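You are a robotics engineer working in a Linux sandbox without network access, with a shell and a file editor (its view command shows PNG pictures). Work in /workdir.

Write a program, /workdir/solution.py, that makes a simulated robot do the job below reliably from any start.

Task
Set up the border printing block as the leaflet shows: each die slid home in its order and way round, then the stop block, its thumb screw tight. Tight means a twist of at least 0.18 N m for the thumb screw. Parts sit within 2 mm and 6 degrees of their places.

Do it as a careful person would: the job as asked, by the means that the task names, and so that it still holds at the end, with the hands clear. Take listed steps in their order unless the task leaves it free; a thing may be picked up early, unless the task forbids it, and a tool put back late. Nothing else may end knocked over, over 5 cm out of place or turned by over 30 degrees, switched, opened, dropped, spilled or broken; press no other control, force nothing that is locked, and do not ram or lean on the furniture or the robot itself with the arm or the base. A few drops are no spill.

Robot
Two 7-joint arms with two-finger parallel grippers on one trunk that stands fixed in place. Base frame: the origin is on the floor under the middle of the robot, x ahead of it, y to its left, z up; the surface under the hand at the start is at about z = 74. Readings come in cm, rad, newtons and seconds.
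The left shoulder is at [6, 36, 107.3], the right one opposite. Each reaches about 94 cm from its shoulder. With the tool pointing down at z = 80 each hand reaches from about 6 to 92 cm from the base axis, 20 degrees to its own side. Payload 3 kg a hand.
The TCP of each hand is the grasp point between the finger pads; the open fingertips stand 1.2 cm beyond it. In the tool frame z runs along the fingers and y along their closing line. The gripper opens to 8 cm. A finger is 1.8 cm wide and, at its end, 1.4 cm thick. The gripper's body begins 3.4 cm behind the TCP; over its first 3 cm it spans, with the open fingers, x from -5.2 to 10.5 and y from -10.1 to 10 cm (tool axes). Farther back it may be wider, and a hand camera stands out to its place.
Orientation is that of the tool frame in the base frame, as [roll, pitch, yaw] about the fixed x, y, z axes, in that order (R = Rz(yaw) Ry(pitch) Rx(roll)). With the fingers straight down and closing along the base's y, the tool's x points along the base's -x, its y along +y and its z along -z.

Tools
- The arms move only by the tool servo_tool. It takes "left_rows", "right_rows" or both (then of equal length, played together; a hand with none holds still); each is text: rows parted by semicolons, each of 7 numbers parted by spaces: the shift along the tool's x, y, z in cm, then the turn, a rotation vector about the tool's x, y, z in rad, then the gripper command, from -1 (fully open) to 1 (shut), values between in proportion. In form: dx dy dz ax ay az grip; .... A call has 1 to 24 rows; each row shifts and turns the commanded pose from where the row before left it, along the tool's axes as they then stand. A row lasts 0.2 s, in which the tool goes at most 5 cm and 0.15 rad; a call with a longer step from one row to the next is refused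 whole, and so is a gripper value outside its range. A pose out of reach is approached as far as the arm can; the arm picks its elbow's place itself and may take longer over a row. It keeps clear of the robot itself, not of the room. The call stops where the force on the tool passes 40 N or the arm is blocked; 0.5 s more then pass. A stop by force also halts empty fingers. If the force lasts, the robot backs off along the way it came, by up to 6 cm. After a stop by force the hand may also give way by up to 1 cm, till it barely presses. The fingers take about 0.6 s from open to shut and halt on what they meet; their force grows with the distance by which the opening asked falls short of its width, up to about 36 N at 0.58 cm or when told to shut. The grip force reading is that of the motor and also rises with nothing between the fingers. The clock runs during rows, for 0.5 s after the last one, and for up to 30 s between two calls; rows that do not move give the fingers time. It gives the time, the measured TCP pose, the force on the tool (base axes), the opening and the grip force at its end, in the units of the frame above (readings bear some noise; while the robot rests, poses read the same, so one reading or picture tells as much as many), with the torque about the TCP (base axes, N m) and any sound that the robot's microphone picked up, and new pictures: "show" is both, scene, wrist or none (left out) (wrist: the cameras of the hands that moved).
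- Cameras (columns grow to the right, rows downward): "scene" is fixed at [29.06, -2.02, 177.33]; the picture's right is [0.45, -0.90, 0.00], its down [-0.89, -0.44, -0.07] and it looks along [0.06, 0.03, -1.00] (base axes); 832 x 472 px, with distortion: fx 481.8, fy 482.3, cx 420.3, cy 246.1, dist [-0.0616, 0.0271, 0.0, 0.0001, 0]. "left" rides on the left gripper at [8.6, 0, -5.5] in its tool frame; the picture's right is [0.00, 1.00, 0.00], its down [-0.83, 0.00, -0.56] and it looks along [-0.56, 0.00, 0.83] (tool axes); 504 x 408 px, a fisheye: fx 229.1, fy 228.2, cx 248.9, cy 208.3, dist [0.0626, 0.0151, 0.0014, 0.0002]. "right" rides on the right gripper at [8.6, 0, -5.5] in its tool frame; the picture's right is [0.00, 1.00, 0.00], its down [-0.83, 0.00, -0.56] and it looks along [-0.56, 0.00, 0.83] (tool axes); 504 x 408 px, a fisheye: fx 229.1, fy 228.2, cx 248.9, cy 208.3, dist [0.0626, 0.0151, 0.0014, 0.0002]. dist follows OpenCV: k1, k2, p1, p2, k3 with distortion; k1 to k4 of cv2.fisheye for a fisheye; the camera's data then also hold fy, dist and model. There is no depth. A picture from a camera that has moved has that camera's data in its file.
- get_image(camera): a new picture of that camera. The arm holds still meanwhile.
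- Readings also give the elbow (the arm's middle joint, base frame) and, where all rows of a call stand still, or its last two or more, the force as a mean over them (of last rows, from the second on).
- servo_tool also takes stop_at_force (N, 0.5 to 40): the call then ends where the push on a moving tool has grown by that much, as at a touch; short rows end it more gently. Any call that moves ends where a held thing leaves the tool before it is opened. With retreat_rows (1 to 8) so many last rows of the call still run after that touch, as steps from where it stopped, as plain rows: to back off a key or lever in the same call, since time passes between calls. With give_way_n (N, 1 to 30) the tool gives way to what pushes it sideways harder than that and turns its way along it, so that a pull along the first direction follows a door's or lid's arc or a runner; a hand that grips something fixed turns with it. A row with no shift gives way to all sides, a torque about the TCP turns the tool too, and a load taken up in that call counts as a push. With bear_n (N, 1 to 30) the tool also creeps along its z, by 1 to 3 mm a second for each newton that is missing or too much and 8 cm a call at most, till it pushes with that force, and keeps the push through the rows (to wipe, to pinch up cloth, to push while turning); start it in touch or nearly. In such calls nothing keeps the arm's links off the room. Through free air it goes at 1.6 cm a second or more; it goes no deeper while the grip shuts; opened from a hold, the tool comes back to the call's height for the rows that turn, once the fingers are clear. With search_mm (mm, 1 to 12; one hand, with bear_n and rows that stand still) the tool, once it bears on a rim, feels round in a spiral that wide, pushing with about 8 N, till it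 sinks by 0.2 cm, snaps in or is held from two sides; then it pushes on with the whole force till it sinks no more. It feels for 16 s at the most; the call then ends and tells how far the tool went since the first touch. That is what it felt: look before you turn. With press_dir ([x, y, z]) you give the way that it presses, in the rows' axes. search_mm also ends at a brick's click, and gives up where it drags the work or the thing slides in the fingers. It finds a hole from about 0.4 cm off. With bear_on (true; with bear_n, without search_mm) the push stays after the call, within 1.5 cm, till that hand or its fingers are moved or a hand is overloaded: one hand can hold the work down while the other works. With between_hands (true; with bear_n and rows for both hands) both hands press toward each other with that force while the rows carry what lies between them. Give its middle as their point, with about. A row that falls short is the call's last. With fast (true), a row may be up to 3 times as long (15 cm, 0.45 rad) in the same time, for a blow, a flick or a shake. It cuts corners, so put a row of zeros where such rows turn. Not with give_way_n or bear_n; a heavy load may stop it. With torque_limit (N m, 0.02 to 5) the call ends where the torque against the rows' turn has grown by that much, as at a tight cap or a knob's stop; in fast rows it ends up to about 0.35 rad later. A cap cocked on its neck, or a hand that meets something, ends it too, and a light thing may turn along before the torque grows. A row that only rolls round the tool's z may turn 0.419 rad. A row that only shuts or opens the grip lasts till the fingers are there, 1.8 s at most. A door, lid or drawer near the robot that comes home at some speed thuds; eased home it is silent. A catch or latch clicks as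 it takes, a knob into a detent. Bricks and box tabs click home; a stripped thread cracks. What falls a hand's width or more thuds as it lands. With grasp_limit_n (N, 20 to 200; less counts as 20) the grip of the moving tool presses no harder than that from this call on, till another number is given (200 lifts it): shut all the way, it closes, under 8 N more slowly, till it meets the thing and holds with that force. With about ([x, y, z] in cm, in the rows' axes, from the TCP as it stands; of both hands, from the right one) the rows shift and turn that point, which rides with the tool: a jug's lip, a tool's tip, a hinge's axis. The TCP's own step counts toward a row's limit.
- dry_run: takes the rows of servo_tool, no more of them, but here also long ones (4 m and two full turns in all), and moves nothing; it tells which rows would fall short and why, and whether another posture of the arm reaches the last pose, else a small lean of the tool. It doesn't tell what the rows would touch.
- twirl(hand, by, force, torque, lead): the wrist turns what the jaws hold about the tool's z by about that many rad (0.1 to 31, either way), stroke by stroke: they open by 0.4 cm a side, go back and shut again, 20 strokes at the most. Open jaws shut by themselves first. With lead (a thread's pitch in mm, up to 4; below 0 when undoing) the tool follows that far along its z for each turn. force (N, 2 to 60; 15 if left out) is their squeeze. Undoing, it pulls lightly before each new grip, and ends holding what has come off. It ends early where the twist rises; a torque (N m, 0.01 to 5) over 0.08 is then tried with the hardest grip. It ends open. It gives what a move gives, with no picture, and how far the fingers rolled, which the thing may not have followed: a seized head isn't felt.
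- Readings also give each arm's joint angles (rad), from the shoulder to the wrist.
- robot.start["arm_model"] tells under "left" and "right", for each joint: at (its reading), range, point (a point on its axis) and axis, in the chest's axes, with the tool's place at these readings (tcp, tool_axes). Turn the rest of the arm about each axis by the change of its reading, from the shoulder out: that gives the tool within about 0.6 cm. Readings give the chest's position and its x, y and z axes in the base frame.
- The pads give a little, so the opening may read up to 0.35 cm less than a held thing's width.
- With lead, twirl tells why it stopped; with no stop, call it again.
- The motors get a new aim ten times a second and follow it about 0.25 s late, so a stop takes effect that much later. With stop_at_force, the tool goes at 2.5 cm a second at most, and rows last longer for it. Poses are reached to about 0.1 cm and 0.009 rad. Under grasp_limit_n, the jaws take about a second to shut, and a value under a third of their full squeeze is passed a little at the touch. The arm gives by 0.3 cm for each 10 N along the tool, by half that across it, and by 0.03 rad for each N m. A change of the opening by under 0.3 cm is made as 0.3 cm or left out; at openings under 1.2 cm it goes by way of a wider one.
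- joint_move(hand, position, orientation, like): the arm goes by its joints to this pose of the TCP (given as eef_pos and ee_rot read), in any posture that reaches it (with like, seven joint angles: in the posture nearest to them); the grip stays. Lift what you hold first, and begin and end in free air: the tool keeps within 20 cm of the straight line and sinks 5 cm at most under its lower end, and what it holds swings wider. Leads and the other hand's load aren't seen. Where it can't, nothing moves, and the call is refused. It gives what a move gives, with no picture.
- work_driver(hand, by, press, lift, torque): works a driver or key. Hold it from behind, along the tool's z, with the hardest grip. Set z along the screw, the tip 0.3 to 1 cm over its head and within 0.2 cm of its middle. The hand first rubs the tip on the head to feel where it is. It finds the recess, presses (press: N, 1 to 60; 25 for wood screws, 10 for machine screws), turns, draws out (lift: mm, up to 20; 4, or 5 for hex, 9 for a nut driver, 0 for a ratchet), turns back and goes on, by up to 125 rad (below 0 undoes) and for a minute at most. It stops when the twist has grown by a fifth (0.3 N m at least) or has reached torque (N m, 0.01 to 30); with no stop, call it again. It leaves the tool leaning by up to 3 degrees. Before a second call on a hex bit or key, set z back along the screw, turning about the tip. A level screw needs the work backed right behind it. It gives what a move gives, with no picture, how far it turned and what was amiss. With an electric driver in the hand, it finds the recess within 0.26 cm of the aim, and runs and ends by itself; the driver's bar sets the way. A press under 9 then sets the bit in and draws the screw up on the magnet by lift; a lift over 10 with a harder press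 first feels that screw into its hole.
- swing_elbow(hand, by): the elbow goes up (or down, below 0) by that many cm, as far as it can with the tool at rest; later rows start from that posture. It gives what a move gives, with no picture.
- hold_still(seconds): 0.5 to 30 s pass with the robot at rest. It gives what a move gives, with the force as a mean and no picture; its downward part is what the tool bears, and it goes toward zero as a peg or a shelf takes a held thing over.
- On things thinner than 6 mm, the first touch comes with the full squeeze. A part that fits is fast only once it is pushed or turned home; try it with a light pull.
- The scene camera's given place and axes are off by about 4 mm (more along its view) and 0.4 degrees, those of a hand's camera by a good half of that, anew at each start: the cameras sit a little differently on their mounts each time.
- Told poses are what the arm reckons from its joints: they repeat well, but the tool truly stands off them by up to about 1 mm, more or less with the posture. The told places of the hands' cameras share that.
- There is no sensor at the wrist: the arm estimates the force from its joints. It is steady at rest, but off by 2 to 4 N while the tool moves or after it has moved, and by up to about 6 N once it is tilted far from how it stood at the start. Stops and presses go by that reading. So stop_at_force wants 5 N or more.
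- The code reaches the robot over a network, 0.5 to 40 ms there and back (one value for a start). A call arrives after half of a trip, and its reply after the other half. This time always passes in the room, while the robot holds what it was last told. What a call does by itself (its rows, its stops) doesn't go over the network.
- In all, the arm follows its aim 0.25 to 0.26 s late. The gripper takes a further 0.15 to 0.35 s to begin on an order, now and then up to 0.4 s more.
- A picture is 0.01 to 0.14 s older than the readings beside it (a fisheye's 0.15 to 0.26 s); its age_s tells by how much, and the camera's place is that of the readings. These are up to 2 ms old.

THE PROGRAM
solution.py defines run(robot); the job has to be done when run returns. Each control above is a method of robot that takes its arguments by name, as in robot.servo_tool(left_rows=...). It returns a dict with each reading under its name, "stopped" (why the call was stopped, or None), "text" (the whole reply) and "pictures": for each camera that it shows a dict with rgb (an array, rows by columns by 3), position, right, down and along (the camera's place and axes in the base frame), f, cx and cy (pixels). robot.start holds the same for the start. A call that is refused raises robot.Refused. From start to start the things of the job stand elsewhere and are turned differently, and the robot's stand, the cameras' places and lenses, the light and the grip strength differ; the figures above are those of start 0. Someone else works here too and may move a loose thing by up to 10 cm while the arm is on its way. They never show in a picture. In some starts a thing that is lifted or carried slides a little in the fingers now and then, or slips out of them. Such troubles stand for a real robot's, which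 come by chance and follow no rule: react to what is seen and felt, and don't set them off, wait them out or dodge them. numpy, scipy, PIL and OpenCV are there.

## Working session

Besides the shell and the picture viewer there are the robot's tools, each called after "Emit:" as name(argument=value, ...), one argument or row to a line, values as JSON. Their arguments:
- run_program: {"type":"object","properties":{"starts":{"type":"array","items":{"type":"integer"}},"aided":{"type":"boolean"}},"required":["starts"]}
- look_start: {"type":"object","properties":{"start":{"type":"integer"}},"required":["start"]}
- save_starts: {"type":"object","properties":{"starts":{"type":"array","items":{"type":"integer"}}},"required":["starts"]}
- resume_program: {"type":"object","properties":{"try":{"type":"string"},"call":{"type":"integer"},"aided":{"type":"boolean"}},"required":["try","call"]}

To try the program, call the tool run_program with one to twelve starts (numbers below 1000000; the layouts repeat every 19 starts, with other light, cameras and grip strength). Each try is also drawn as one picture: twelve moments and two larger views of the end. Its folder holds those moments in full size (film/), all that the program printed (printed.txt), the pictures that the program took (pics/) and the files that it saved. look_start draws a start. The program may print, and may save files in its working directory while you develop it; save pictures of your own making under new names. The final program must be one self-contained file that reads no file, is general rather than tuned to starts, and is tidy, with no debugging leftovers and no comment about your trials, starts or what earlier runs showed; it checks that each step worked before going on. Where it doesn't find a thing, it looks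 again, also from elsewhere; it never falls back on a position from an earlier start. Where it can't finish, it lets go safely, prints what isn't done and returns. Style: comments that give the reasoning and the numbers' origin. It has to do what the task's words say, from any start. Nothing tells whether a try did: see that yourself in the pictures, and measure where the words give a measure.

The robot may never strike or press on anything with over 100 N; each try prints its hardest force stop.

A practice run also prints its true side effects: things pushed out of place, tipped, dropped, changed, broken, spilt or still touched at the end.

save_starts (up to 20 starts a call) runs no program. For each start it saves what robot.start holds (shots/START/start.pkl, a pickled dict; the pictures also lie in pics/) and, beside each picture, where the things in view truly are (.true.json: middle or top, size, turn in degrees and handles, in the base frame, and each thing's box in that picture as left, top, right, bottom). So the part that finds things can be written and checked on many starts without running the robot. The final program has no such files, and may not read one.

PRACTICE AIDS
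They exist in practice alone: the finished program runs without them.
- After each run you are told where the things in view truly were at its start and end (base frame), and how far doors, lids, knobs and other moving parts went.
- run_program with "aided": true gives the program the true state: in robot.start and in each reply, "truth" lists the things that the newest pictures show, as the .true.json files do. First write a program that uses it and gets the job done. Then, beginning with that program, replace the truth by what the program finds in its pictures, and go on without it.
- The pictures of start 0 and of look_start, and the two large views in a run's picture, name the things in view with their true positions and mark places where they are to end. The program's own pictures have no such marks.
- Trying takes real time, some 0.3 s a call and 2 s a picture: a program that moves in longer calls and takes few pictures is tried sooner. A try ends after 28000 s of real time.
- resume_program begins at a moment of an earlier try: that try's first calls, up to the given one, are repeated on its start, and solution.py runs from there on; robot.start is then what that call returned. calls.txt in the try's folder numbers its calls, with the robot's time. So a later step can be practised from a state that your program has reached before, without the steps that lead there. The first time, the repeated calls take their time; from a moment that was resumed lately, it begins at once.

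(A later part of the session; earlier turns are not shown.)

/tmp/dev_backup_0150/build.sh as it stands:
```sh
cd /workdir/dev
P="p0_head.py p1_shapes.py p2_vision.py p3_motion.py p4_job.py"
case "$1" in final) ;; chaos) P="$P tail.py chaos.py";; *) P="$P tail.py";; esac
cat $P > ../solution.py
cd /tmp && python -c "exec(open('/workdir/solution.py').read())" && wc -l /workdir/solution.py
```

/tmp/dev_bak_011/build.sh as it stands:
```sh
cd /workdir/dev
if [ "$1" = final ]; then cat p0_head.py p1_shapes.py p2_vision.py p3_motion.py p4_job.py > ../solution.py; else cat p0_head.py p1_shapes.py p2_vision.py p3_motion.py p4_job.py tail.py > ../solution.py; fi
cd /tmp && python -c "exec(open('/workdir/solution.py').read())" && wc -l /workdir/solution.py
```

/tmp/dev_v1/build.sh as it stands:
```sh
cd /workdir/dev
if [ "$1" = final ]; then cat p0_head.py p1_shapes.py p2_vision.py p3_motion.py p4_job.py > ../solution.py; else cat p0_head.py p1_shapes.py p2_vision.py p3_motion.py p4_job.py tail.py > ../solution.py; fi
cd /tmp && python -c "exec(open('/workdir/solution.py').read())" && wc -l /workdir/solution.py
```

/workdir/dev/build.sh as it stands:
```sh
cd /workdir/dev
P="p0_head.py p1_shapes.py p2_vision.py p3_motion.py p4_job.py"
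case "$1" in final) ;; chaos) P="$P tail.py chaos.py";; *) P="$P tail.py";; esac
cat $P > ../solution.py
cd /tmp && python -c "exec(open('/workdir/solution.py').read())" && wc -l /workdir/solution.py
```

```bash
cd /workdir && sh dev/build.sh final && cp solution.py dev/final_049.py && sed -n 1,340p solution.py
```

```text
2109 /workdir/solution.py
"""Sets up the border printing block.

The kit: a wooden holder with a channel that is closed at one end and roofed by two brass lips, five
dies whose feet run under those lips, a stop block for the open bay, and a thumb screw that goes through
the stop block into a thread in the bay's floor. A leaflet shows the dies' order and way round.

The work:
 1. Both hands pass over the table. Their pictures give the mat, the leaflet, the holder and the parts.
 2. Each hand's camera is calibrated on the holder, and the leaflet is read from close by.
 3. Each die is taken by its sides, set into the bay, and slid along the channel to its place.
 4. The stop block is set into the bay and pushed up to the last die.
 5. The screw lies on its side, so one hand takes it by the shank and offers its head to the other. That
    hand stands it in the hole and turns it tight, while the first one keeps the holder from turning.

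There is no depth, so every pose comes from fitting a model of the thing to the hands' pictures: roughly
by its colours, then finely by its edges. Things may be moved, and may slide in the fingers or slip out of
them, so each is measured again right before it is touched and while it is carried. A step that does not
work out raises a Mishap; the hands are then freed, and the part gets another go from a fresh look.

Lengths are in cm and angles in degrees, except for rotation vectors (rad). Poses are in the base frame
unless something else is said.
"""
import collections
import functools
import itertools

import cv2
import numpy as np
from scipy import ndimage
from scipy.spatial.transform import Rotation


# --------------------------------------------------------------------------------------------------
# Small geometry
# --------------------------------------------------------------------------------------------------

EX, EY, EZ = np.eye(3)
DOWN = np.diag([-1.0, 1.0, -1.0])       # fingers straight down, closing along the base's y


def unit(v):
    return v / (np.linalg.norm(v, axis=-1, keepdims=True) + 1e-12)


def turn(axis, degrees):
    return Rotation.from_rotvec(np.asarray(axis, float) * np.radians(degrees)).as_matrix()


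def rotvec(R):
    return Rotation.from_matrix(R).as_rotvec()


def heading(v):
    """Direction of a vector seen from above, in degrees."""
    return np.degrees(np.arctan2(v[1], v[0]))


def angle(a, b):
    return np.degrees(np.arccos(np.clip(unit(a) @ unit(b), -1, 1)))


def toward(a, b):
    """The shortest turn that takes the direction a to b."""
    return turn(unit(np.cross(a, b)), angle(a, b))


def tool_axes(closing, approach):
    return np.column_stack([np.cross(closing, approach), closing, approach])


class Pose:
    """A place and an orientation. a @ b chains poses; a(points) maps points out of the frame a."""

    def __init__(self, p=(0, 0, 0), R=np.eye(3)):
        self.p, self.R = np.array(p, float), np.array(R, float)

    def __matmul__(self, other):
        return Pose(self(other.p), self.R @ other.R)

    def __call__(self, points):
        return np.asarray(points, float) @ self.R.T + self.p

    def inv(self):
        return Pose(-self.p @ self.R, self.R.T)

    def moved(self, shift):
        """Shifted along the base's axes."""
        return Pose(self.p + shift, self.R)

    def nudged(self, twist):
        """Shifted and turned (cm, rad) along its own axes."""
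        return self @ Pose(twist[:3], Rotation.from_rotvec(twist[3:]).as_matrix())


# --------------------------------------------------------------------------------------------------
# Shapes. The sizes are measured on close pictures of the kit, to about 0.3 mm.
# --------------------------------------------------------------------------------------------------

class Shape:
    """A union of upright prisms, with points sampled on its edges and on its faces."""

    def __init__(self, spacing):
        self.spacing = spacing
        self.solids, self._edges, self._faces = [], [], []
        self.seen = slice(None)     # the solids that can block a view

    def line(self, a, b, side1=EZ, side2=EZ, smooth=False):
        """An edge between faces with these normals; a smooth one shows only as a silhouette."""
        a, b = np.array(a, float), np.array(b, float)
        n = max(1, round(np.linalg.norm(b - a) / self.spacing))
        for t in (np.arange(n) + 0.5) / n:
            self._edges.append([*(a + (b - a) * t), *unit(b - a), *side1, *side2, smooth])

    def outline(self, xy, z, normal=EZ):
        for a, b in zip(xy, np.roll(xy, -1, 0)):
            self.line([*a, z], [*b, z], normal, normal)

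    def prism(self, xy, z0, z1, paint, smooth=False, base=True):
        """xy runs anticlockwise. base is False where the prism grows out of another without a seam."""
        xy = np.array(xy, float)
        step = np.roll(xy, -1, 0) - xy
        normals = unit(np.c_[step[:, 1], -step[:, 0], np.zeros(len(xy))])
        offsets = (normals[:, :2] * xy).sum(1)
        self.solids.append((np.vstack([normals, EZ, -EZ]), np.r_[offsets, z1, -z0]))

        def cells(lo, hi):
            n = max(1, round((hi - lo) / self.spacing))
            return lo + (np.arange(n) + 0.5) * (hi - lo) / n, (hi - lo) / n

        zs, dz = cells(z0, z1)
        for a, d, n, n_next in zip(xy, step, normals, np.roll(normals, -1, 0)):
            self.line([*a, z1], [*(a + d), z1], n, EZ)
            if base:
                self.line([*a, z0], [*(a + d), z0], n, -EZ)
            self.line([*(a + d), z0], [*(a + d), z1], n, n_next, smooth)
            ss, ds = cells(0, np.linalg.norm(d))
            self._faces += [[*(a + unit(d) * s), z, *n, ds * dz, paint] for s in ss for z in zs]
        (xs, dx), (ys, dy) = (cells(lo, hi) for lo, hi in zip(xy.min(0), xy.max(0)))
        for q in itertools.product(xs, ys):
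            if (normals[:, :2] @ q < offsets).all():
                self._faces += [[*q, z1, *EZ, dx * dy, paint], [*q, z0, *-EZ, dx * dy, paint]]

    def box(self, x0, x1, y0, y1, z0, z1, paint, base=True):
        y0, y1 = sorted((y0, y1))
        self.prism([(x0, y0), (x1, y0), (x1, y1), (x0, y1)], z0, z1, paint, base=base)

    def patch(self, points, paint, normal=EZ):
        """Level points that only tell what colour to expect there."""
        self._faces += [[*q, *normal, self.spacing ** 2, paint] for q in points]

    def finish(self, R=np.eye(3)):
        """Turns the samples into arrays, and the whole shape by R."""
        e, f = np.array(self._edges), np.array(self._faces)
        f = f[self.distance(f[:, :3] + 0.03 * f[:, 3:6]) > 0]       # drop faces that lie inside
        f = f[np.random.default_rng(0).permutation(len(f))]         # so any first few are a fair sample
        self.solids = [(normals @ R.T, offsets) for normals, offsets in self.solids]
        self.edge, self.tangent, self.side1, self.side2 = (e[:, i:i + 3] @ R.T for i in (0, 3, 6, 9))
        self.smooth = e[:, 12] > 0
        self.face, self.normal = f[:, :3] @ R.T, f[:, 3:6] @ R.T
        self.area, self.paint = f[:, 6], f[:, 7].astype(int)
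        self.low, self.high = self.edge.min(0), self.edge.max(0)
        self.middle = (self.low + self.high) / 2
        self.material = np.bincount(self.paint).argmax()
        return self

    def distance(self, points):
        """Distance of points from the shape, below 0 inside; near corners it errs on the short side."""
        return np.min([(points @ normals.T - offsets).max(-1) for normals, offsets in self.solids], 0)

    def hides(self, points, eye):
        """Which of the points the shape hides from the eye (all in the shape's frame)."""
        ray = eye - points
        start = points + 0.06 * unit(ray)
        hidden = np.zeros(len(points), bool)
        for normals, offsets in self.solids[self.seen]:
            rate = ray @ normals.T
            t = (offsets - 0.015 - start @ normals.T) / np.where(rate == 0, 1e-9, rate)
            hidden |= np.where(rate < 0, t, 0).max(1) < np.where(rate >= 0, t, 1).min(1)
        return hidden


def circle(radius, n, x=0.0, y=0.0):
    a = np.arange(n) * 2 * np.pi / n
    return np.c_[x + radius * np.cos(a), y + radius * np.sin(a)]


def mirrored(half):
    return half + [(-x, y) for x, y in half[::-1] if x]


# Outlines of the motifs in mm, traced from the dies: x to the right, y up as the motif stands upright.
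MOTIFS = {
    "lotus": [mirrored([(0, 13.2), (2.4, 8.5), (3.5, 3.7), (10.6, 6.7), (9.3, -0.8), (14.6, -3.6),
                        (11.5, -7.2), (3.5, -7.4), (0, -4.8)]),
              mirrored([(0, -11.3), (4, -10.8), (10.4, -8.8), (10.8, -10.9), (3, -13.6)])],
    "fish": [[(y, x) for x, y in mirrored([(0, -14.9), (4.4, -12.8), (6.3, -10.1), (7.5, -6.8), (7.3, 2),
                                           (3.7, 8), (3.9, 10), (6.1, 14.2), (0, 13.4)])]],
    "elephant": [[(-14.3, 8.4), (-14.3, 0.9), (-11.6, -1.1), (-7.1, 0.1), (-2.6, -0.8), (-2.4, -8.5),
                  (1.2, -8.5), (1.6, -2.3), (5.8, -2.3), (8.6, -8.6), (11.8, -8.4), (11, -2.6),
                  (14.7, -2.7), (13.3, 3.1), (8.3, 6.1), (-0.8, 6.1), (-5.8, 7.9), (-8.8, 6.6),
                  (-10.2, 2.8), (-11.6, 8.4)]],
    "leaf": [mirrored([(0, 13.2), (1.5, 12.2), (3.6, 7.8), (5.9, 4.8), (7.1, 0.4), (6.1, -4.3),
                       (1.3, -7.9), (0.7, -12.7)])],
    "sun": [circle(1, 24) * np.tile([12.6, 7.3], 12)[:, None]],
}
DIES = list(MOTIFS)
# Materials are numbered, the colours of the motifs first.
DARK_WOOD, LIGHT_WOOD, BRASS, GLARE, BLACK, PAPER, MAT, TABLE, SHADE, SHEEN = range(len(DIES), len(DIES) + 10)

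DIE_LENGTH, DIE_WIDTH, DIE_HEIGHT, FOOT_WIDTH = 3.19, 2.78, 2.71, 3.77
STOP_LENGTH, STOP_WIDTH, STOP_HEIGHT, STOP_HOLE = 5.8, 3.8, 1.5, 1.41
HEAD_RADIUS, SHANK = 1.3, 0.54
HEAD_TOP, NECK, TIP = 1.58, 0.62, -1.57     # along the screw, from its middle
# The holder: x runs from the closed end to the open bay, z up from its underside.
FLOOR, END_WALL, LIP_END, LIP_TOP, HOLE = 1.4, -10.6, 5.4, 2.3, 9.75
MAT_LENGTH, MAT_WIDTH, MAT_THICKNESS = 68.0, 33.0, 0.8


def in_motif(name, xy):
    """Which of the points (cm, on a die's top) lie on the motif."""
    outlines = [np.float32(o) / 10 for o in MOTIFS[name]]
    return np.array([any(cv2.pointPolygonTest(o, (float(x), float(y)), False) > 0 for o in outlines)
                     for x, y in xy])


def die_shape(name):
    """Origin under the middle of the foot; x runs along the channel, the foot stands out in y."""
    s, a, f, c = Shape(0.28), DIE_LENGTH / 2, FOOT_WIDTH / 2, 0.2
    s.prism([(c - a, -f), (a - c, -f), (a, c - f), (a, f - c), (a - c, f), (c - a, f), (-a, f - c),
             (-a, c - f)], 0, 0.55, DARK_WOOD)
    s.box(-a, a, -DIE_WIDTH / 2, DIE_WIDTH / 2, 0.55, DIE_HEIGHT, DARK_WOOD, base=False)
    if name != "sun":       # the sun's rays are too fine to serve as edges
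        for o in MOTIFS[name]:
            s.outline(np.array(o) / 10, DIE_HEIGHT + 0.09)
    s.finish()
    top = np.flatnonzero(s.face[:, 2] == DIE_HEIGHT)
    motif = top[in_motif(name, s.face[top, :2])]
    s.paint[motif] = DIES.index(name)
    s.area[motif] *= 3      # it alone tells the dies apart, so it weighs more
    return s


def stop_shape():
    """Origin in its middle. Its edges are bevelled, so its outline shows 0.4 mm inside its size."""
    s, (a, b, c) = Shape(0.35), np.array([STOP_LENGTH, STOP_WIDTH, STOP_HEIGHT]) / 2 - 0.04
    s.box(-a, a, -b, b, -c, c, LIGHT_WOOD)
    for side in (1, -1):
        s.outline(circle(0.34, 14, STOP_HOLE), side * STOP_HEIGHT / 2, side * EZ)
        s.patch([(x, y, side * STOP_HEIGHT / 2) for x, y in circle(0.15, 10, STOP_HOLE)], DARK_WOOD, side * EZ)
    return s.finish()


def screw_shape():
    """Origin in its middle, z from the tip to the knurled head."""
    s = Shape(0.22)
    s.prism(circle(HEAD_RADIUS - 0.02, 28), NECK, HEAD_TOP, BRASS, smooth=True)     # the knurl's mean outline
    s.prism(circle(SHANK / 2, 8), TIP, NECK, BRASS, smooth=True)
    s.finish().middle = EZ * (NECK + HEAD_TOP) / 2      # the head is what shows from afar
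    return s


def holder_shape():
    """A floor with an end wall; the side walls are high under the lips and low beside the bay."""
    s = Shape(0.5)
    s.box(-11.6, 11.55, -2.8, 2.8, 0, FLOOR, LIGHT_WOOD)
    s.box(-11.6, END_WALL, -2.8, 2.8, FLOOR, 2.38, LIGHT_WOOD, base=False)
    for side in (1, -1):
        s.box(LIP_END, 11.4, 2.03 * side, 2.8 * side, FLOOR, 1.7, LIGHT_WOOD)
        s.box(END_WALL, LIP_END, 2.03 * side, 2.8 * side, FLOOR, 2.07, LIGHT_WOOD, base=False)
    s.outline(circle(0.32, 12, HOLE), FLOOR)
    return with_lips(s)


def with_lips(s):
    """Adds the holder's two brass lips, with their rivets."""
    lip = [(END_WALL, 1.46), (4.66, 1.46), (LIP_END, 1.8), (LIP_END, 2.8), (END_WALL, 2.8)]
    for side in (1, -1):
        s.prism([(x, y * side) for x, y in lip[::side]], 2.07, LIP_TOP, BRASS, base=False)
        for x in (-9.2, -2.6, 4.0):
            s.outline(circle(0.18, 8, x, 2.4 * side), LIP_TOP + 0.03)
    return s.finish()


def rest_shape():
    s = Shape(0.5)
    s.prism(circle(2.4, 24), 0, 1.8, BLACK, smooth=True)
    return s.finish()


def mat_shape():
    """Origin in the middle of its top. It is known by its rim: grey within, the table's wood without."""
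    s, a, b = Shape(1.5), MAT_LENGTH / 2, MAT_WIDTH / 2
    s.solids.append((np.vstack([np.eye(3), -np.eye(3)]), np.array([a, b, -0.01, a, b, MAT_THICKNESS])))
    s.outline(np.array([(-a, -b), (a, -b), (a, b), (-a, b)]), 0)
    for x, y in itertools.product(np.arange(-38.25, 39, 1.5), np.arange(-20.25, 21, 1.5)):
        out = max(abs(x) - a, abs(y) - b)
        if 0.5 < abs(out) < 4:
            s.patch([(x, y, 0)], TABLE if out > 0 else MAT)
    return s.finish()


SHEET_WIDTH, SHEET_LENGTH = 42.0, 30.6
SHEET = turn(EX, 60)        # the leaflet leans back by 30 degrees; axes: right, up the sheet, out of it


def leaflet_shape():
    """Origin in the middle of its lower edge, y away from the reader. It is known by that edge."""
    s, a = Shape(1.2), SHEET_WIDTH / 2
    s.solids.append((np.vstack([np.eye(3), -np.eye(3)]), np.array([a, SHEET_LENGTH, -0.01, a, 0, 6])))
    s.outline(np.array([(-a, 0), (a, 0), (a, SHEET_LENGTH), (-a, SHEET_LENGTH)]), 0)
    for x, y in itertools.product(np.arange(-26.4, 27, 1.2), np.arange(-3, 12, 1.2)):
        if abs(x) < a and y > 0:
            s.patch([(x, y, 0)], PAPER)
        elif y < 3:
            s.patch([np.array([x, y, 0]) @ SHEET], TABLE)
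    return s.finish(SHEET)


@functools.lru_cache(maxsize=None)
def hand_shape(opening):
    """The gripper in its tool frame, after the robot's description, its pictures and a touch of the mat."""
    s, w = Shape(0.6), opening / 2
    for side in (1, -1):
        s.box(-0.9, 0.9, side * w, side * (w + 1.4), -0.6, 1.27, BLACK)
        s.box(-1.0, 1.0, side * (w + 0.2), side * (w + 2.0), -1.5, -0.6, BLACK)
        s.box(-1.1, 1.1, side * (w + 0.2), side * (w + 2.6), -3.4, -1.5, BLACK)
    s.spacing = 1.6
    s.box(-5.2, 3.0, -10.2, 10.2, -11, -3.4, BLACK)
    s.seen = slice(len(s.solids))       # what follows is behind the lens
    s.box(3.0, 10.5, -2.6, 2.6, -10, -3.4, BLACK)
    s.prism(circle(6, 8), -26, -11, BLACK)
    return s.finish()


SHAPES = {name: die_shape(name) for name in DIES}
SHAPES.update(stop=stop_shape(), screw=screw_shape(), holder=holder_shape(), rest=rest_shape(),
              mat=mat_shape(), leaflet=leaflet_shape())
LIPS = with_lips(Shape(1))
```

```bash
cd /workdir && sed -n 1,340p dev/p2_vision.py
```

```text
# --------------------------------------------------------------------------------------------------
# Pictures
# --------------------------------------------------------------------------------------------------

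TABLE_Z = 74.0                          # from the task
MAT_Z = TABLE_Z + MAT_THICKNESS

# A colour is taken as (lightness, red - green, yellow - blue) of its logarithm, with the grey mat as
# zero, which takes out exposure and cast. Mean and spread of each material, measured on pictures.
TO_COLOUR = np.float32([[1 / 3, 1 / 3, 1 / 3], [1, -1, 0], [0.5, 0.5, -1]])
COLOURS = np.float32([
    [[-0.45, 0.90, 0.56], [0.40, 0.20, 0.15]],      # lotus
    [[-0.15, -0.38, -0.55], [0.35, 0.14, 0.18]],    # fish
    [[-0.22, 0.53, 0.74], [0.35, 0.09, 0.18]],      # elephant
    [[-0.30, -0.42, 0.23], [0.35, 0.18, 0.10]],     # leaf
    [[-0.22, 0.23, 1.05], [0.40, 0.07, 0.32]],      # sun
    [[-1.05, 0.32, 0.34], [0.40, 0.12, 0.16]],      # dark wood
    [[-0.12, 0.23, 0.43], [0.33, 0.04, 0.09]],      # light wood
    [[-0.35, 0.25, 0.88], [0.50, 0.08, 0.26]],      # brass
    [[0.35, 0.13, 0.55], [0.20, 0.06, 0.14]],       # glare on brass
    [[-1.00, 0.01, -0.01], [0.30, 0.04, 0.05]],     # black
    [[0.45, 0.04, 0.09], [0.25, 0.03, 0.05]],       # paper
    [[-0.08, 0.00, 0.00], [0.25, 0.035, 0.055]],    # mat
    [[0.22, 0.12, 0.25], [0.22, 0.03, 0.055]],      # table
    [[-0.60, 0.28, 0.49], [0.30, 0.035, 0.06]],     # light wood in the hand's shade
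    [[-0.48, 0.28, 0.28], [0.17, 0.045, 0.07]]])    # dark wood with the sheen of the lamps


class View:
    """One picture of a hand's camera, with what is needed to compare shapes with it."""

    def __init__(self, picture, hand, grippers, mounts, things):
        self.hand, self.mounts = hand, mounts
        self.grippers = grippers    # (shape, pose) of both hands
        self.things = things        # name: pose of all that is known, kept up to date by the caller
        self.rgb = np.asarray(picture["rgb"], np.float32)
        u, _, vt = np.linalg.svd(np.array([picture[k] for k in ("right", "down", "along")], float).T)
        self.told = Pose(picture["position"], u @ vt)
        self.focal = np.array([picture["f"], picture["fy"]])
        self.centre = np.array([picture["cx"], picture["cy"]])
        self.lens = np.r_[np.asarray(picture["dist"], float)[::-1], 1]
        self.clipped = self.rgb.max(-1) > 250       # the hue of these pixels is false
        self._covered = {}

    def forget(self):
        """Drops what was worked out before the mat or the camera's seat was known."""
        self._covered = {}
        for name in ("rays", "usable", "colour", "evidence"):
            self.__dict__.pop(name, None)

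    @property
    def camera(self):
        return self.told.nudged(self.mounts[self.hand])

    def pixels(self, q):
        """Pixels of points given in the camera's frame, by OpenCV's fisheye model."""
        r = np.hypot(q[..., 0], q[..., 1]) + 1e-6
        theta = np.arctan2(r, q[..., 2])
        scale = theta * np.polyval(self.lens, theta * theta) / r
        return q[..., :2] * scale[..., None] * self.focal + self.centre

    def rays(self):
        """Direction (base axes) of every second pixel."""
        h, w = self.rgb.shape[:2]
        xy = (np.stack(np.meshgrid(np.arange(0, w, 2), np.arange(0, h, 2)), -1) + 0.5 - self.centre) / self.focal
        r, grid = np.linalg.norm(xy, axis=-1) + 1e-9, np.linspace(0, 1.6, 200)
        theta = np.interp(r, grid * np.polyval(self.lens, grid * grid), grid)
        return np.dstack([xy * (np.sin(theta) / r)[..., None], np.cos(theta)]) @ self.camera.R.T

    def enlarged(self, small):
        return cv2.resize(np.float32(small), self.rgb.shape[1::-1], interpolation=cv2.INTER_LINEAR)

    def in_lens(self):
        """The fisheye's picture ends 268 pixels from its middle."""
        inside = np.zeros(self.rgb.shape[:2], np.uint8)
        cv2.circle(inside, tuple(int(c) for c in self.centre), 266, 1, -1)
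        return cv2.erode(inside, np.ones((5, 5)), borderValue=0) > 0

    def covered_by(self, shape, pose):
        """The pixels in which a shape appears."""
        if self._covered.get(shape, (None,))[0] is not pose:
            eye, rays = pose.inv()(self.camera.p), self.rays @ pose.R
            axis = unit(shape.middle - eye)
            cone = (unit(shape.edge - eye) @ axis).min()
            near = rays @ axis > (cone - 0.01 if cone > 0.1 else -1)
            near[near] = shape.hides(eye + 300 * rays[near], eye)
            self._covered[shape] = pose, self.enlarged(near) > 0.2
        return self._covered[shape][1]

    def others(self, shape):
        return [(SHAPES[n], pose) for n, pose in self.things.items() if n != "mat" and SHAPES[n] is not shape]

    def telling(self, shape):
        """The pixels whose colour says something about this shape: not those of known look-alikes."""
        mask = self.usable
        for other, pose in self.others(shape):
            if other.material != LIGHT_WOOD or shape.material == LIGHT_WOOD:
                mask = mask & ~self.covered_by(other, pose)
            elif other is SHAPES["holder"] and shape.material == BRASS:
                mask = mask & ~self.covered_by(LIPS, pose)
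        return mask

    def usable(self):
        return self.in_lens & ~np.any([self.covered_by(*gripper) for gripper in self.grippers], 0)

    def colour(self):
        """The colours with the light taken out; mat and table serve as grey cards, place by place."""
        raw = np.log(cv2.GaussianBlur(self.rgb, (0, 0), 0.6) + 4) @ TO_COLOUR.T
        small = raw[::2, ::2]
        ground = self.camera.p + self.rays * ((MAT_Z - self.camera.p[2]) / np.minimum(self.rays[..., 2:], -0.01))
        known = (self.usable & ~self.clipped)[::2, ::2]
        if "mat" not in self.things:       # until the mat is found, the bluer pixels are taken for it
            known = known & (np.linalg.norm(ground[..., :2] - (52, 0), axis=-1) < 45)
            on_mat = small[..., 2] < np.percentile(small[known, 2], [12, 88]).mean()
        else:
            out = (np.abs(self.things["mat"].inv()(ground)[..., :2]) - (MAT_LENGTH / 2, MAT_WIDTH / 2)).max(-1)
            on_mat = out < 0
            known = known & ((out < -1) | ((out > 1.5) & (out < 4.5)))
        light = small - np.where(on_mat[..., None], np.float32(0), np.float32([0.29, 0.115, 0.24]))
        typical = np.median(light[known if known.sum() > 50 else self.usable[::2, ::2]], 0)
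        light -= typical
        plain = np.float32(known & (np.abs(light) < (0.6, 0.06, 0.12)).all(-1))
        local = cv2.GaussianBlur(light * plain[..., None], (0, 0), 12)
        local /= cv2.GaussianBlur(plain, (0, 0), 12)[..., None] + 0.03
        return raw - typical - self.enlarged(local)

    def evidence(self):
        """For each material and pixel: 1 if it surely is that material, -1 if surely not, 0 if unseen."""
        z = (self.colour[None] - COLOURS[:, None, None, 0]) / COLOURS[:, None, None, 1]
        # Heavy tails (Student's t), since glare, shade and blur throw single pixels far off.
        likely = -5.5 * np.log1p((z * z).sum(-1) / 8) - np.log(COLOURS[:, 1].prod(1))[:, None, None]

        def odds(own, alike=()):
            rivals = [j for j in range(SHADE) if j not in own and j not in alike]
            return np.tanh((likely[list(own)].max(0) - likely[rivals].max(0)) / 2)

        # Sheen and shade blur the materials within a family, so such a mix-up counts as half right.
        motifs, dark, light, brass = range(len(DIES)), (DARK_WOOD, SHEEN), (LIGHT_WOOD, SHADE), (BRASS, GLARE)
        of_die, of_warm = odds([*motifs, *dark], brass), odds([*light, *brass], motifs)
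        out = [(odds(own, brass) + of_die) / 2 for own in (*zip(motifs), dark)]
        out += [(odds(own, motifs) + of_warm) / 2 for own in (light, brass, brass)]
        out += [odds([k]) for k in (BLACK, PAPER, MAT, TABLE)]
        out[BRASS][np.median(self.rgb, -1) > 245] = 0       # glare that the camera clips has no colour left
        # Where a bright camera clips, green - blue still tells the paper (0.07 or less) from the table (0.19).
        white = np.clip((0.13 - self.colour[self.clipped] @ (0, -0.5, 1)) / 0.03, -1, 1)
        out[PAPER][self.clipped], out[TABLE][self.clipped], out[MAT][self.clipped] = white, -white, -1
        return np.array(out) * self.usable

    def colours_at(self, points):
        uv = np.float32(self.pixels(self.camera.inv()(points)))
        return cv2.remap(self.colour, uv[None, :, 0], uv[None, :, 1], cv2.INTER_LINEAR)[0]

    def sample(self, uv):
        uv = np.float32(uv)
        return cv2.remap(self.rgb, uv[..., 0], uv[..., 1], cv2.INTER_CUBIC)

    def edges(self, shape, pose):
        """The shape's edge points that this picture shows, and their directions (base frame)."""
        camera = self.camera
        eye = pose.inv()(camera.p)
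        a, b = (((eye - shape.edge) * side).sum(1) > 0 for side in (shape.side1, shape.side2))
        i = np.flatnonzero(np.where(shape.smooth, a != b, a | b))
        i = i[~shape.hides(shape.edge[i], eye)]
        points = pose(shape.edge[i])
        ok = self.shows(points, shape)
        return points[ok], shape.tangent[i[ok]] @ pose.R.T

    def shows(self, points, own):
        """Which of these points of the shape own lie in the picture with nothing else in front."""
        camera = self.camera
        u, v = self.pixels(camera.inv()(points)).round().astype(int).T
        ok = self.in_lens[v.clip(0, self.rgb.shape[0] - 1), u.clip(0, self.rgb.shape[1] - 1)]
        for shape, pose in self.grippers + self.others(own):
            back = pose.inv()
            ok &= ~shape.hides(back(points), back(camera.p))
        return ok

    def find_edges(self, uv, normal, reach):
        """Looks across each predicted edge for the colour step: its offset (pixels) and its height."""
        steps = np.arange(-reach - 1, reach + 1.01, 0.5)
        across = uv[:, None] + steps[:, None] * normal[:, None]
        along = normal[:, None, ::-1] * (-1, 1)
        profile = sum(self.sample(across + s * along) for s in (-1, 0, 1)) / 3
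        g = np.linalg.norm(profile[:, 2:] - profile[:, :-2], axis=2)
        peak = (g[:, 1:-1] >= g[:, 2:]) & (g[:, 1:-1] > g[:, :-2])
        merit = np.where(peak, g[:, 1:-1] * np.exp(-(steps[2:-2] / reach) ** 2), 0)
        j, rows = merit.argmax(1) + 1, np.arange(len(uv))
        a, b, c = g[rows, j - 1], g[rows, j], g[rows, j + 1]
        offset = steps[j + 1] + 0.5 * np.clip(0.5 * (a - c) / (a - 2 * b + c - 1e-9), -0.5, 0.5)
        return offset, np.where(merit.max(1) > 0, b, 0)

    def edge_errors(self, shape, pose, reach):
        """For each visible edge point: the point, pixels per cm across the edge, offset and trust."""
        points, tangents = self.edges(shape, pose)
        if len(points) < 8:
            return np.zeros((0, 3)), np.zeros((0, 3)), np.zeros(0), np.zeros(0)
        back = self.camera.inv()
        uv = self.pixels(back(points))
        J = np.stack([self.pixels(back(points + 0.01 * e)) - uv for e in np.eye(3)], -1) / 0.01
        normal = unit(np.einsum("nij,nj->ni", J, tangents))[:, ::-1] * (-1, 1)
        offset, height = self.find_edges(uv, normal, reach)
        trust = (height > 3) * (height / (height + 12)) ** 2 / (1 + (offset / (0.35 * reach)) ** 2)
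        return points, np.einsum("ni,nij->nj", normal, J), offset, trust


def colour_match(views, shape, places, turns, samples=None):
    """Lays the shape over the pictures in many poses at once.

    Gives for each pose the pixels that bear it out less those that speak against it, and all its pixels.
    """
    face, normal, area, paint = (a[:samples] for a in (shape.face, shape.normal, shape.area, shape.paint))
    net, total = np.zeros((2, len(places)))
    for view in views:
        camera, (h, w) = view.camera, view.usable.shape
        usable = view.telling(shape)
        for i in range(0, len(places), 2000):
            part = slice(i, i + 2000)
            M = np.float32(turns[part].transpose(0, 2, 1) @ camera.R)
            q = np.float32(face) @ M + np.float32(camera.inv()(places[part]))[:, None]
            facing = -(np.float32(normal) @ M * q).sum(-1).clip(None, 0)
            uv = view.pixels(q) + 0.5
            u, v = uv[..., 0].clip(0, w - 1).astype(int), uv[..., 1].clip(0, h - 1).astype(int)
            size = area * facing / (q * q).sum(-1) ** 1.5 * usable[v, u]
            if len(places) == 1:        # for many poses it would take too long to ask what stands in front
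                size *= view.shows(Pose(places[0], turns[0])(face), shape)
            net[part] += (size * view.evidence[paint, v, u]).sum(1)
            total[part] += size.sum(1)
    return net, total


def align(views, shape, pose, spread, rounds=5, axes=np.eye(3)):
    """Improves a rough pose by colours alone: tries poses around it and closes in on the best.

    spread: how far it may be off along and about the given axes (cm, rad).
    """
    def poses(x):
        turns = Rotation.from_rotvec(x[:, 3:] @ axes.T).as_matrix() @ pose.R
        return pose(shape.middle) + x[:, :3] @ axes.T - turns @ shape.middle, turns

    rng = np.random.default_rng(1)
    mean, spread = np.zeros(6), np.array(spread, float)
    for _ in range(rounds):
        x = mean + spread * rng.normal(size=(160, 6))
        x[0] = mean
        net, _ = colour_match(views, shape, *poses(x), 400)
        if np.ptp(net) == 0:
            break
        best = x[np.argsort(-net)[:14]]
        mean, spread = best.mean(0), 0.7 * best.std(0) + 0.3 * spread
    return Pose(*(a[0] for a in poses(mean[None])))


# How far a pose may be off along and about the base's axes (cm, rad).
FREE = (1, 1, 1, 0.3, 0.3, 0.3)
FLAT = (1, 1, 0.02, 0.002, 0.002, 0.3)
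LEANING = (1, 1, 0.05, 0.3, 0.3, 0.3)


def fit_edges(views, shape, start, sigmas, axes=np.eye(3), calibrate=False):
    """Improves a pose by least squares on the edges, with a reach that shrinks from 5 pixels.

    sigmas: how far start may be off along and about the given axes. Each picture may be off by a little
    too, as the arm's told poses are. With calibrate, the camera's seat on the hand is found as well (the
    task gives about 2.5 mm and 0.25 degrees for it).
    """
    def pose():
        return Pose(start.p + axes @ x[0, :3], Rotation.from_rotvec(axes @ x[0, 3:]).as_matrix() @ start.R)

    hand, mounts = views[0].hand, views[0].mounts
    sigma = np.concatenate([sigmas, [0.25] * 3 + [0.004] * 3] + [[0.04] * 3 + [0.001] * 3] * len(views))
    x = np.zeros((2 + len(views), 6))       # the shape, the camera's seat, and each picture
    x[1] = mounts[hand]
    for reach in (5, 4, 3, 2, 2, 1.5):
        H, b = np.diag(sigma ** -2), -x.ravel() * sigma ** -2
        for i, view in enumerate(views):
            told = view.told
            view.told = told.nudged(x[2 + i])
            camera = view.camera
            points, G, offset, trust = view.edge_errors(shape, pose(), reach)
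            view.told = told
            A = np.zeros((len(points), len(x), 6))
            A[:, 0] = np.c_[G @ axes, np.cross(points - pose().p, G) @ axes]
            A[:, 2 + i] = -np.c_[G @ camera.R, np.cross(points - camera.p, G) @ camera.R]
            A[:, 1] = A[:, 2 + i] * calibrate
            A, weight = A.reshape(len(points), x.size), trust / 0.6 ** 2        # edges to 0.6 pixels
            H += A.T @ (A * weight[:, None])
            b += A.T @ (weight * offset)
        x += np.linalg.solve(H, b).reshape(x.shape)
        if calibrate:
            mounts[hand] = x[1].copy()
    return pose()


def edge_match(views, shape, pose):
    """The share of the shape's visible edges that the pictures show where they should be."""
    trust = np.concatenate([view.edge_errors(shape, pose, 2.5)[3] for view in views])
    return trust.sum() / (len(trust) + 10)


def colour_share(views, shape, pose):
    """How well the colours bear out a pose, -1 to 1; 0.4 where look-alikes cover it all."""
    net, total = colour_match(views, shape, pose.p[None], pose.R[None])
    return (net[0] + 0.4 * 5e-4) / (total[0] + 5e-4)


# --------------------------------------------------------------------------------------------------
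# Finding things
# --------------------------------------------------------------------------------------------------

def ground_height(mat, points):
    on_mat = (np.abs(mat.inv()(points)[..., :2]) < (MAT_LENGTH / 2, MAT_WIDTH / 2)).all(-1)
    return np.where(on_mat, MAT_Z, TABLE_Z)


def standing(shape, place, R):
    """The pose in which the shape, turned by R, stands with its middle over this point of the ground."""
    return Pose(place - [*(R @ shape.middle)[:2], (shape.edge @ R[2]).min()], R)


def scan(views, shape, places, turns, samples):
    """Colour match, -1 to 1, of the shape standing at each place in each orientation."""
    offsets = np.array([standing(shape, np.zeros(3), R).p for R in turns])
    origins, R = (places[:, None] + offsets).reshape(-1, 3), np.tile(turns, (len(places), 1, 1))
    net, total = colour_match(views, shape, origins, R, samples)
    doubt = 0.15 * total.max() + 1e-9       # a place that is hardly seen earns no credit
    return ((net - 0.5 * doubt) / (total + doubt)).reshape(len(places), len(turns))


def grid(x0, x1, y0, y1, step, z):
    x, y = np.meshgrid(np.arange(x0, x1, step), np.arange(y0, y1, step), indexing="ij")
    return np.dstack([x, y, np.full_like(x, z, dtype=float)])
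```

```bash
cd /workdir && sed -n 341,644p dev/p2_vision.py
```

```text
def peaks(score, count, apart):
    """Flat indices of the highest local maxima of a score over a grid."""
    i = np.flatnonzero((score == ndimage.maximum_filter(score, apart)) & (score > -0.45))
    return i[np.argsort(-score.ravel()[i])][:count]


def find_upright(views, name, area, z, yaws, step):
    """Searches an area (x0, x1, y0, y1) for a large thing that stands flat at height z. Gives likely poses."""
    shape = SHAPES[name]
    places = grid(*area, step, z)
    turns = np.array([turn(EZ, yaw) for yaw in yaws])
    score = scan(views, shape, places.reshape(-1, 3), turns, 150)
    found = []
    for i in peaks(score.max(1).reshape(places.shape[:2]), 2, 5):
        starts = [standing(shape, places.reshape(-1, 3)[i], R) for R in turns[np.argsort(-score[i])[:3]]]
        poses = [align(views, shape, start, (step, step, 0, 0, 0, 0.1), 7) for start in starts]
        _, pose = best_of((colour_match(views, shape, p.p[None], p.R[None])[0][0], p) for p in poses)
        found.append(fit_edges(views, shape, pose, FLAT))
    return found


def postures(name):
    """The ways a loose part can lie, as turns from upright; the usual one comes first."""
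    if name == "screw":     # on the rim of its head, on its head, on its tip, or on both rim and tip
        return [turn(EY, 90), turn(EY, 180), np.eye(3), turn(EY, 65)]
    if name == "stop":
        return [np.eye(3), turn(EX, 90), turn(EY, 90), turn(EX, -90), turn(EY, -90), turn(EX, 180)]
    # On a long side a die rests on the rim of its foot, which tips it by 13 degrees.
    return [np.eye(3), turn(EY, 90), turn(EY, -90), turn(EX, 103), turn(EX, -103), turn(EY, 180)]


TOP_GRID = grid(-1.45, 1.5, -1.25, 1.3, 0.1, DIE_HEIGHT + 0.07).reshape(-1, 3)
MOTIF_MASKS = {name: in_motif(name, TOP_GRID[:, :2]) for name in DIES}


def motif_correlation(name, colours, seen, hue):
    """Correlation of colours sampled on TOP_GRID with the motif on dark wood. hue: how much of it is left."""
    weights = (0.5, 1, 1)       # lightness varies most with the light
    contrast = (COLOURS[DIES.index(name), 0] - COLOURS[DARK_WOOD, 0]) * (1, hue, hue)
    a, b = ((c - c.mean(0)) * weights for c in (colours[seen], MOTIF_MASKS[name][seen, None] * contrast))
    return (a * b).sum() / np.sqrt(((a * a).sum() + 0.005 * len(a)) * (b * b).sum() + 1e-9)


def motif_match(views, name, pose, motif, hue=1):
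    """How clearly a die's top shows a motif this way round; nearer pictures count for more."""
    points, total, weight = pose(TOP_GRID), 0, 1e-9
    for view in views:
        to_eye = view.camera.p - points.mean(0)
        seen = view.shows(points, SHAPES[name])
        if seen.mean() > 0.5 and angle(to_eye, pose.R[:, 2]) < 75:
            w = seen.mean() * (to_eye @ pose.R[:, 2]) / np.linalg.norm(to_eye) ** 3
            total += w * motif_correlation(motif, view.colours_at(points), seen, hue)
            weight += w
    return total / weight


def merit(views, name, pose):
    """How well a pose explains the pictures, by colours, edges and, for a die, the motif."""
    value = 0.6 * colour_share(views, SHAPES[name], pose) + edge_match(views, SHAPES[name], pose)
    return value + (0.5 * motif_match(views, name, pose, name) if name in DIES else 0)


def best_of(fits):
    return max(fits, key=lambda fit: fit[0])


def levelled(name, pose, mat, eye=None):
    """The part laid on the mat or the table in the posture nearest to this pose.

    One picture tells little of the distance, so with an eye the part stays on that line of sight.
    """
    shape, middle = SHAPES[name], pose(SHAPES[name].middle)
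    if name == "screw":     # any roll is the same
        pose = pose @ Pose(R=turn(EZ, heading(pose.R[2]) + 180))
    R = toward(pose.R @ max((way[2] for way in postures(name)), key=lambda up: up @ pose.R[2]), EZ) @ pose.R
    for _ in range(2):
        points = standing(shape, middle, R)(shape.edge)
        ground = np.median(ground_height(mat, points[points[:, 2] < points[:, 2].min() + 0.1]))
        level = standing(shape, np.r_[middle[:2], ground], R)
        if eye is not None:
            middle = at_height(eye, middle, level(shape.middle)[2])
    return standing(shape, np.r_[middle[:2], ground], R)


def at_height(eye, point, z):
    """Where the line of sight through a point has the height z."""
    return eye + (point - eye) * (eye[2] - z) / max(eye[2] - point[2], 1)


def gaps(name, pose, things):
    """How far a part in this pose is above the ground, and how far from the nearest other thing."""
    points = pose(SHAPES[name].edge)
    others = [SHAPES[n].distance(other.inv()(points)).min()
              for n, other in things.items() if n not in (name, "mat")]
    return (points[:, 2] - ground_height(things["mat"], points)).min(), min(others, default=np.inf)


def top_height(things, points):
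    """Height of the highest known thing under each point: what a part that fell there would rest on."""
    top = ground_height(things["mat"], points)
    for name, pose in things.items():
        if name not in ("mat", "leaflet"):
            near = np.linalg.norm(points[..., :2] - pose.p[:2], axis=-1) < SHAPES[name].high[0] + 2
            for z in np.arange(MAT_Z + 0.1, MAT_Z + 6, 0.2):
                probe = pose.inv()(points[near] * (1, 1, 0) + z * EZ)
                top[near] = np.maximum(top[near], (z + 0.1) * (SHAPES[name].distance(probe) < 0))
    return top


def find_part(views, name, area, things, any_posture=False):
    """Searches an area for a loose part, among the other things. Gives candidates as (merit, pose)."""
    shape = SHAPES[name]
    ways = postures(name) if any_posture else postures(name)[:1 + (name == "screw")]
    places = grid(*area, 0.7, 0)
    places[..., 2] = top_height(things, places)
    rough = np.array([turn(EZ, yaw) @ ways[0] for yaw in (0, 90)])
    score = scan(views, shape, places.reshape(-1, 3), rough, 100).max(1).reshape(places.shape[:2])
    turns = np.array([turn(EZ, yaw) @ way for way in ways for yaw in range(0, 360, 15)])
    starts = []
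    for place in places.reshape(-1, 3)[peaks(score, 7, 7)]:
        around = place + grid(-0.5, 0.6, -0.5, 0.6, 0.5, 0).reshape(-1, 3)
        net = scan(views, shape, around, turns, 300).reshape(len(around), len(ways), -1)
        for w, way in enumerate(net.transpose(1, 0, 2)):
            i, j = np.unravel_index(way.argmax(), way.shape)
            starts.append((way[i, j], standing(shape, around[i], turns[w * way.shape[1] + j])))
    starts.sort(key=lambda s: -s[0])
    found = []
    for rank, (share, pose) in enumerate(starts[:8]):
        # Colours alone may rank a look-alike first, so the lower ranks get a turn while nothing fits.
        favoured = rank < (6 if any_posture else 3) and share > starts[0][0] - 0.3
        if favoured or not believable(views, name, best_of(found)[1]):
            found.append(refine(views, name, pose, things))
    return found


def twins(name, pose):
    """Poses that look much alike: a die turned on its foot, the stop block or the screw end for end."""
    if name == "screw":
        head = Pose(SHAPES[name].middle)
        return [pose, pose @ head @ Pose(R=turn(EX, 180)) @ head.inv()]
    if name == "stop" and pose.R[2, 2] < -0.5:      # its hole goes right through: it has no wrong side
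        pose = pose @ Pose(R=turn(EX, 180))
    return [pose @ Pose(R=turn(EZ, yaw)) for yaw in range(0, 360, 180 if name == "stop" else 90)]


def hole_missing(views, pose):
    """0 where the stop block's hole shows darker than the wood around it or is out of sight; up to 1 if not."""
    contrasts = []
    for view, side in itertools.product(views, (1, -1)):
        points = pose([(x, y, side * STOP_HEIGHT / 2) for r in (0.15, 0.6) for x, y in circle(r, 8, STOP_HOLE)])
        if angle(view.camera.p - points[0], side * pose.R[:, 2]) < 65 and view.shows(points, SHAPES["stop"]).all():
            lightness = view.colours_at(points)[:, 0]
            contrasts.append(lightness[8:].mean() - lightness[:8].mean())
    return np.clip(1 - max(contrasts, default=1), 0, 1)


def spill(views, shape, pose):
    """The share of the pixels just outside a shape that look like its material: under 0.06 in a right fit."""
    alike = pixels = 0
    for view in views:
        inside = view.covered_by(shape, pose)
        distance = cv2.distanceTransform(np.uint8(~inside), cv2.DIST_L2, 3) - 1.5
        ring = (distance > 0) & (distance < 0.2 * np.sqrt(inside.sum()))
        alike += view.evidence[shape.material][ring & view.telling(shape)].clip(0).sum()
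        pixels += ring.sum()
    return alike / (pixels + 1)


def resting_merit(views, name, pose):
    """The merit of a part that no hand holds, and that is therefore seen all round."""
    value = merit(views, name, pose) - min(spill(views, SHAPES[name], pose), 0.15)
    # The stop block is of the holder's own wood and has edges like the holder's, so its hole decides.
    return value - (0.2 * hole_missing(views, pose) if name == "stop" else 0)


def fit_resting(views, name, start, sigmas, things):
    """An edge fit as (merit, pose). A part at rest touches what bears it, so hovering or sinking in costs."""
    fit = fit_edges(views, SHAPES[name], start, sigmas)
    return resting_merit(views, name, fit) - 0.4 * np.clip(abs(min(gaps(name, fit, things))) - 0.15, 0, 0.5), fit


def refine(views, name, pose, things):
    """From a rough pose of a loose part to the best fit near it. Gives (merit, pose).

    On even ground with nothing to lean on, a part lies in one of its postures, so there another reading
    has to be far better to be believed.
    """
    shape, mat, eye = SHAPES[name], things["mat"], views[-1].camera.p

    def fitted(start, sigmas):
        return fit_resting(views, name, start, sigmas, things)

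    def grounded(fit):
        middle = fit(shape.middle)
        return fit.moved(at_height(eye, middle, middle[2] - min(gaps(name, fit, things))) - middle)

    rough = align(views, shape, pose, (0.4, 0.4, 0.3, 0.15, 0.15, 0.15))
    free = best_of(fitted(start, FREE) for start in [pose] + twins(name, rough))
    level = align(views, shape, levelled(name, free[1], mat, eye), (0.3, 0.3, 0, 0, 0, 0.1), 4)
    level = best_of(fitted(levelled(name, start, mat, eye), FLAT) for start in [pose] + twins(name, level))
    free = best_of([free, fitted(level[1], FREE), fitted(grounded(free[1]), LEANING)])
    around = np.vstack([fit(1.2 * shape.edge - 0.2 * shape.middle) for _, fit in (level, free)])
    in_the_open = np.ptp(ground_height(mat, around)) == 0 and gaps(name, free[1], things)[1] > 0.4
    return level if level[0] + (0.25 if in_the_open else 0.03) > free[0] else free


def overturn(views, name, pose, things):
    """Tries a part that may have fallen: level in all 24 turns of a cube, and leaning in any way."""
    shape, middle, fits = SHAPES[name], pose(SHAPES[name].middle), []
    few = sorted(views, key=lambda view: view.covered_by(shape, pose)[view.usable].sum())[-2:]
    eye = few[-1].camera.p
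    for R in Rotation.create_group("O").as_matrix():
        start = levelled(name, pose @ Pose(shape.middle, R) @ Pose(-shape.middle), things["mat"], eye)
        fits.append(fit_resting(few, name, align(few, shape, start, (0.5, 0.5, 0, 0, 0, 0.2), 4), FLAT, things))
    rng = np.random.default_rng(2)
    turns = Rotation.from_quat(rng.normal(size=(3000, 4))).as_matrix()
    heights = ground_height(things["mat"], middle) - ((shape.edge - shape.middle) @ turns[:, 2].T).min(0)
    middles = np.array([at_height(eye, middle + rng.normal(size=3) * 0.7, z) for z in heights])
    places = middles - turns @ shape.middle
    for i in np.argsort(-colour_match(few, shape, places, turns, 300)[0])[:16]:
        start = align(few, shape, Pose(places[i], turns[i]), (0.3, 0.3, 0.2, 0.15, 0.15, 0.15))
        fits.append(fit_resting(few, name, start, LEANING, things))
    return best_of(refine(views, name, fit, things) for _, fit in sorted(fits, key=lambda fit: -fit[0])[:3])


def fit_seated(views, name, starts):
    """The best fit, as (merit, pose), of a part that is guided by the holder."""
    sigmas = (0.06, 0.06, 0.3, 0.02, 0.02, 0.01) if name == "screw" else (0.3, 0.06, 0.03, 0.003, 0.003, 0.03)
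    poses = [fit_edges(views, SHAPES[name], start, sigmas, start.R) for start in starts]
    return best_of((resting_merit(views, name, pose), pose) for pose in poses)


def shows_motif(views, name, pose):
    """Whether an upright die shows its own motif better than any other.

    In plain light the right motif scores over 0.45. The lamps' sheen pales it to 0.35 and takes out most
    of its hue; what is left is its shape, and by that alone it has to lead the others clearly.
    """
    for hue, least, lead in ((1, 0.45, 0), (0.3, 0.35, 0.08)):
        rival = max(motif_match(views, name, twin, other, hue)
                    for other in set(DIES) - {name} for twin in twins(name, pose))
        if motif_match(views, name, pose, name, hue) > max(least, rival + lead):
            return True
    return False


def believable(views, name, pose):
    """Whether the pictures bear out a pose. Right fits score over 0.55, and over 0.7 with a motif.

    In the many pictures of an overview they score down to 0.4, and a close look follows anyway.
    """
    score = resting_merit(views, name, pose)
    if name in DIES and pose.R[2, 2] > 0.7:
        return score > 0.65 and shows_motif(views, name, pose)
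    return score > (0.5 if len(views) < 8 else 0.33)


def fit_held(views, name, pose, tool):
    """A part between the fingers can only slide along the pads and swing about their closing line.

    Gives (merit, pose). As a slide is rare, a fit far from the last pose has to be clearly better.
    """
    shape, closing, fits = SHAPES[name], tool.R[:, 1], []
    if name == "screw" and abs(closing @ pose.R[:, 2]) < 0.7:
        square = unit(closing @ pose.R * (1, 1, 0))
    else:
        square = max((*np.eye(3), *-np.eye(3)), key=lambda axis: closing @ pose.R @ axis)
    pose = Pose(pose.p - closing * ((pose.p - tool.p) @ closing), toward(pose.R @ square, closing) @ pose.R)
    sight = pose.p - views[0].camera.p
    axes = tool_axes(closing, unit(sight - closing * (sight @ closing)))
    play = 0.03 if name == "screw" else 0.006       # the pads lie flat on all but the round screw
    # One picture gives the distance of a thing as small as the screw to 5 mm only, so that is left as it is.
    depth = 0.01 if name == "screw" and len(views) == 1 else 1
    starts = [pose] + [pose.moved(axes[:, 0] * shift) for shift in (0.3, -0.3)]
    starts += [align(views, shape, pose, (s, 0.05, s * depth, 0, s / 2, 0), axes=axes) for s in (0.25, 0.6)]
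    for start in starts:
        fit = fit_edges(views, shape, start, (1, 0.1, depth, play, 0.3, play), axes)
        fits.append((merit(views, name, fit) - 0.1 * min(np.linalg.norm(fit.p - pose.p), 1), fit))
    return best_of(fits)


def read_leaflet(view, leaflet):
    """Reads the drawing "from above": the dies from the closed end on, and which are upside down.

    The drawing shows the holder at 0.8 of its size, 10.2 cm right of the sheet's middle and 4.85 up it.
    """
    points = grid(-12.5, 7.5, -3, 3, 0.1, 0)
    on_sheet = (leaflet @ Pose(R=SHEET))(0.8 * points + (10.2, 4.85, 0)).reshape(-1, 3)
    drawing = view.colours_at(on_sheet).reshape(points.shape) * np.float32([0.5, 1, 1])
    found = []
    for name in DIES:
        contrast = (COLOURS[DIES.index(name), 0] - COLOURS[DARK_WOOD, 0]) * (0.5, 1, 1)
        mask = ndimage.gaussian_filter(1.0 * MOTIF_MASKS[name].reshape(30, 26), 0.7)
        upright = np.float32(mask[..., None] * contrast)
        up, down = (cv2.matchTemplate(drawing, np.ascontiguousarray(t), cv2.TM_CCOEFF_NORMED)
                    for t in (upright, upright[::-1, ::-1]))
        either = np.maximum(up, down)
        flipped = name != "sun" and bool(down.max() > up.max() + 0.02)      # the sun is the same both ways
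        found.append((either.max(1).argmax() * 0.1, either.max(), name, flipped))
    found.sort()
    pitch = np.diff([f[0] for f in found])
    if min(f[1] for f in found) > 0.4 and np.abs(pitch - DIE_LENGTH).max() < 0.6:
        return [(name, flipped) for _, _, name, flipped in found]
    return None
```

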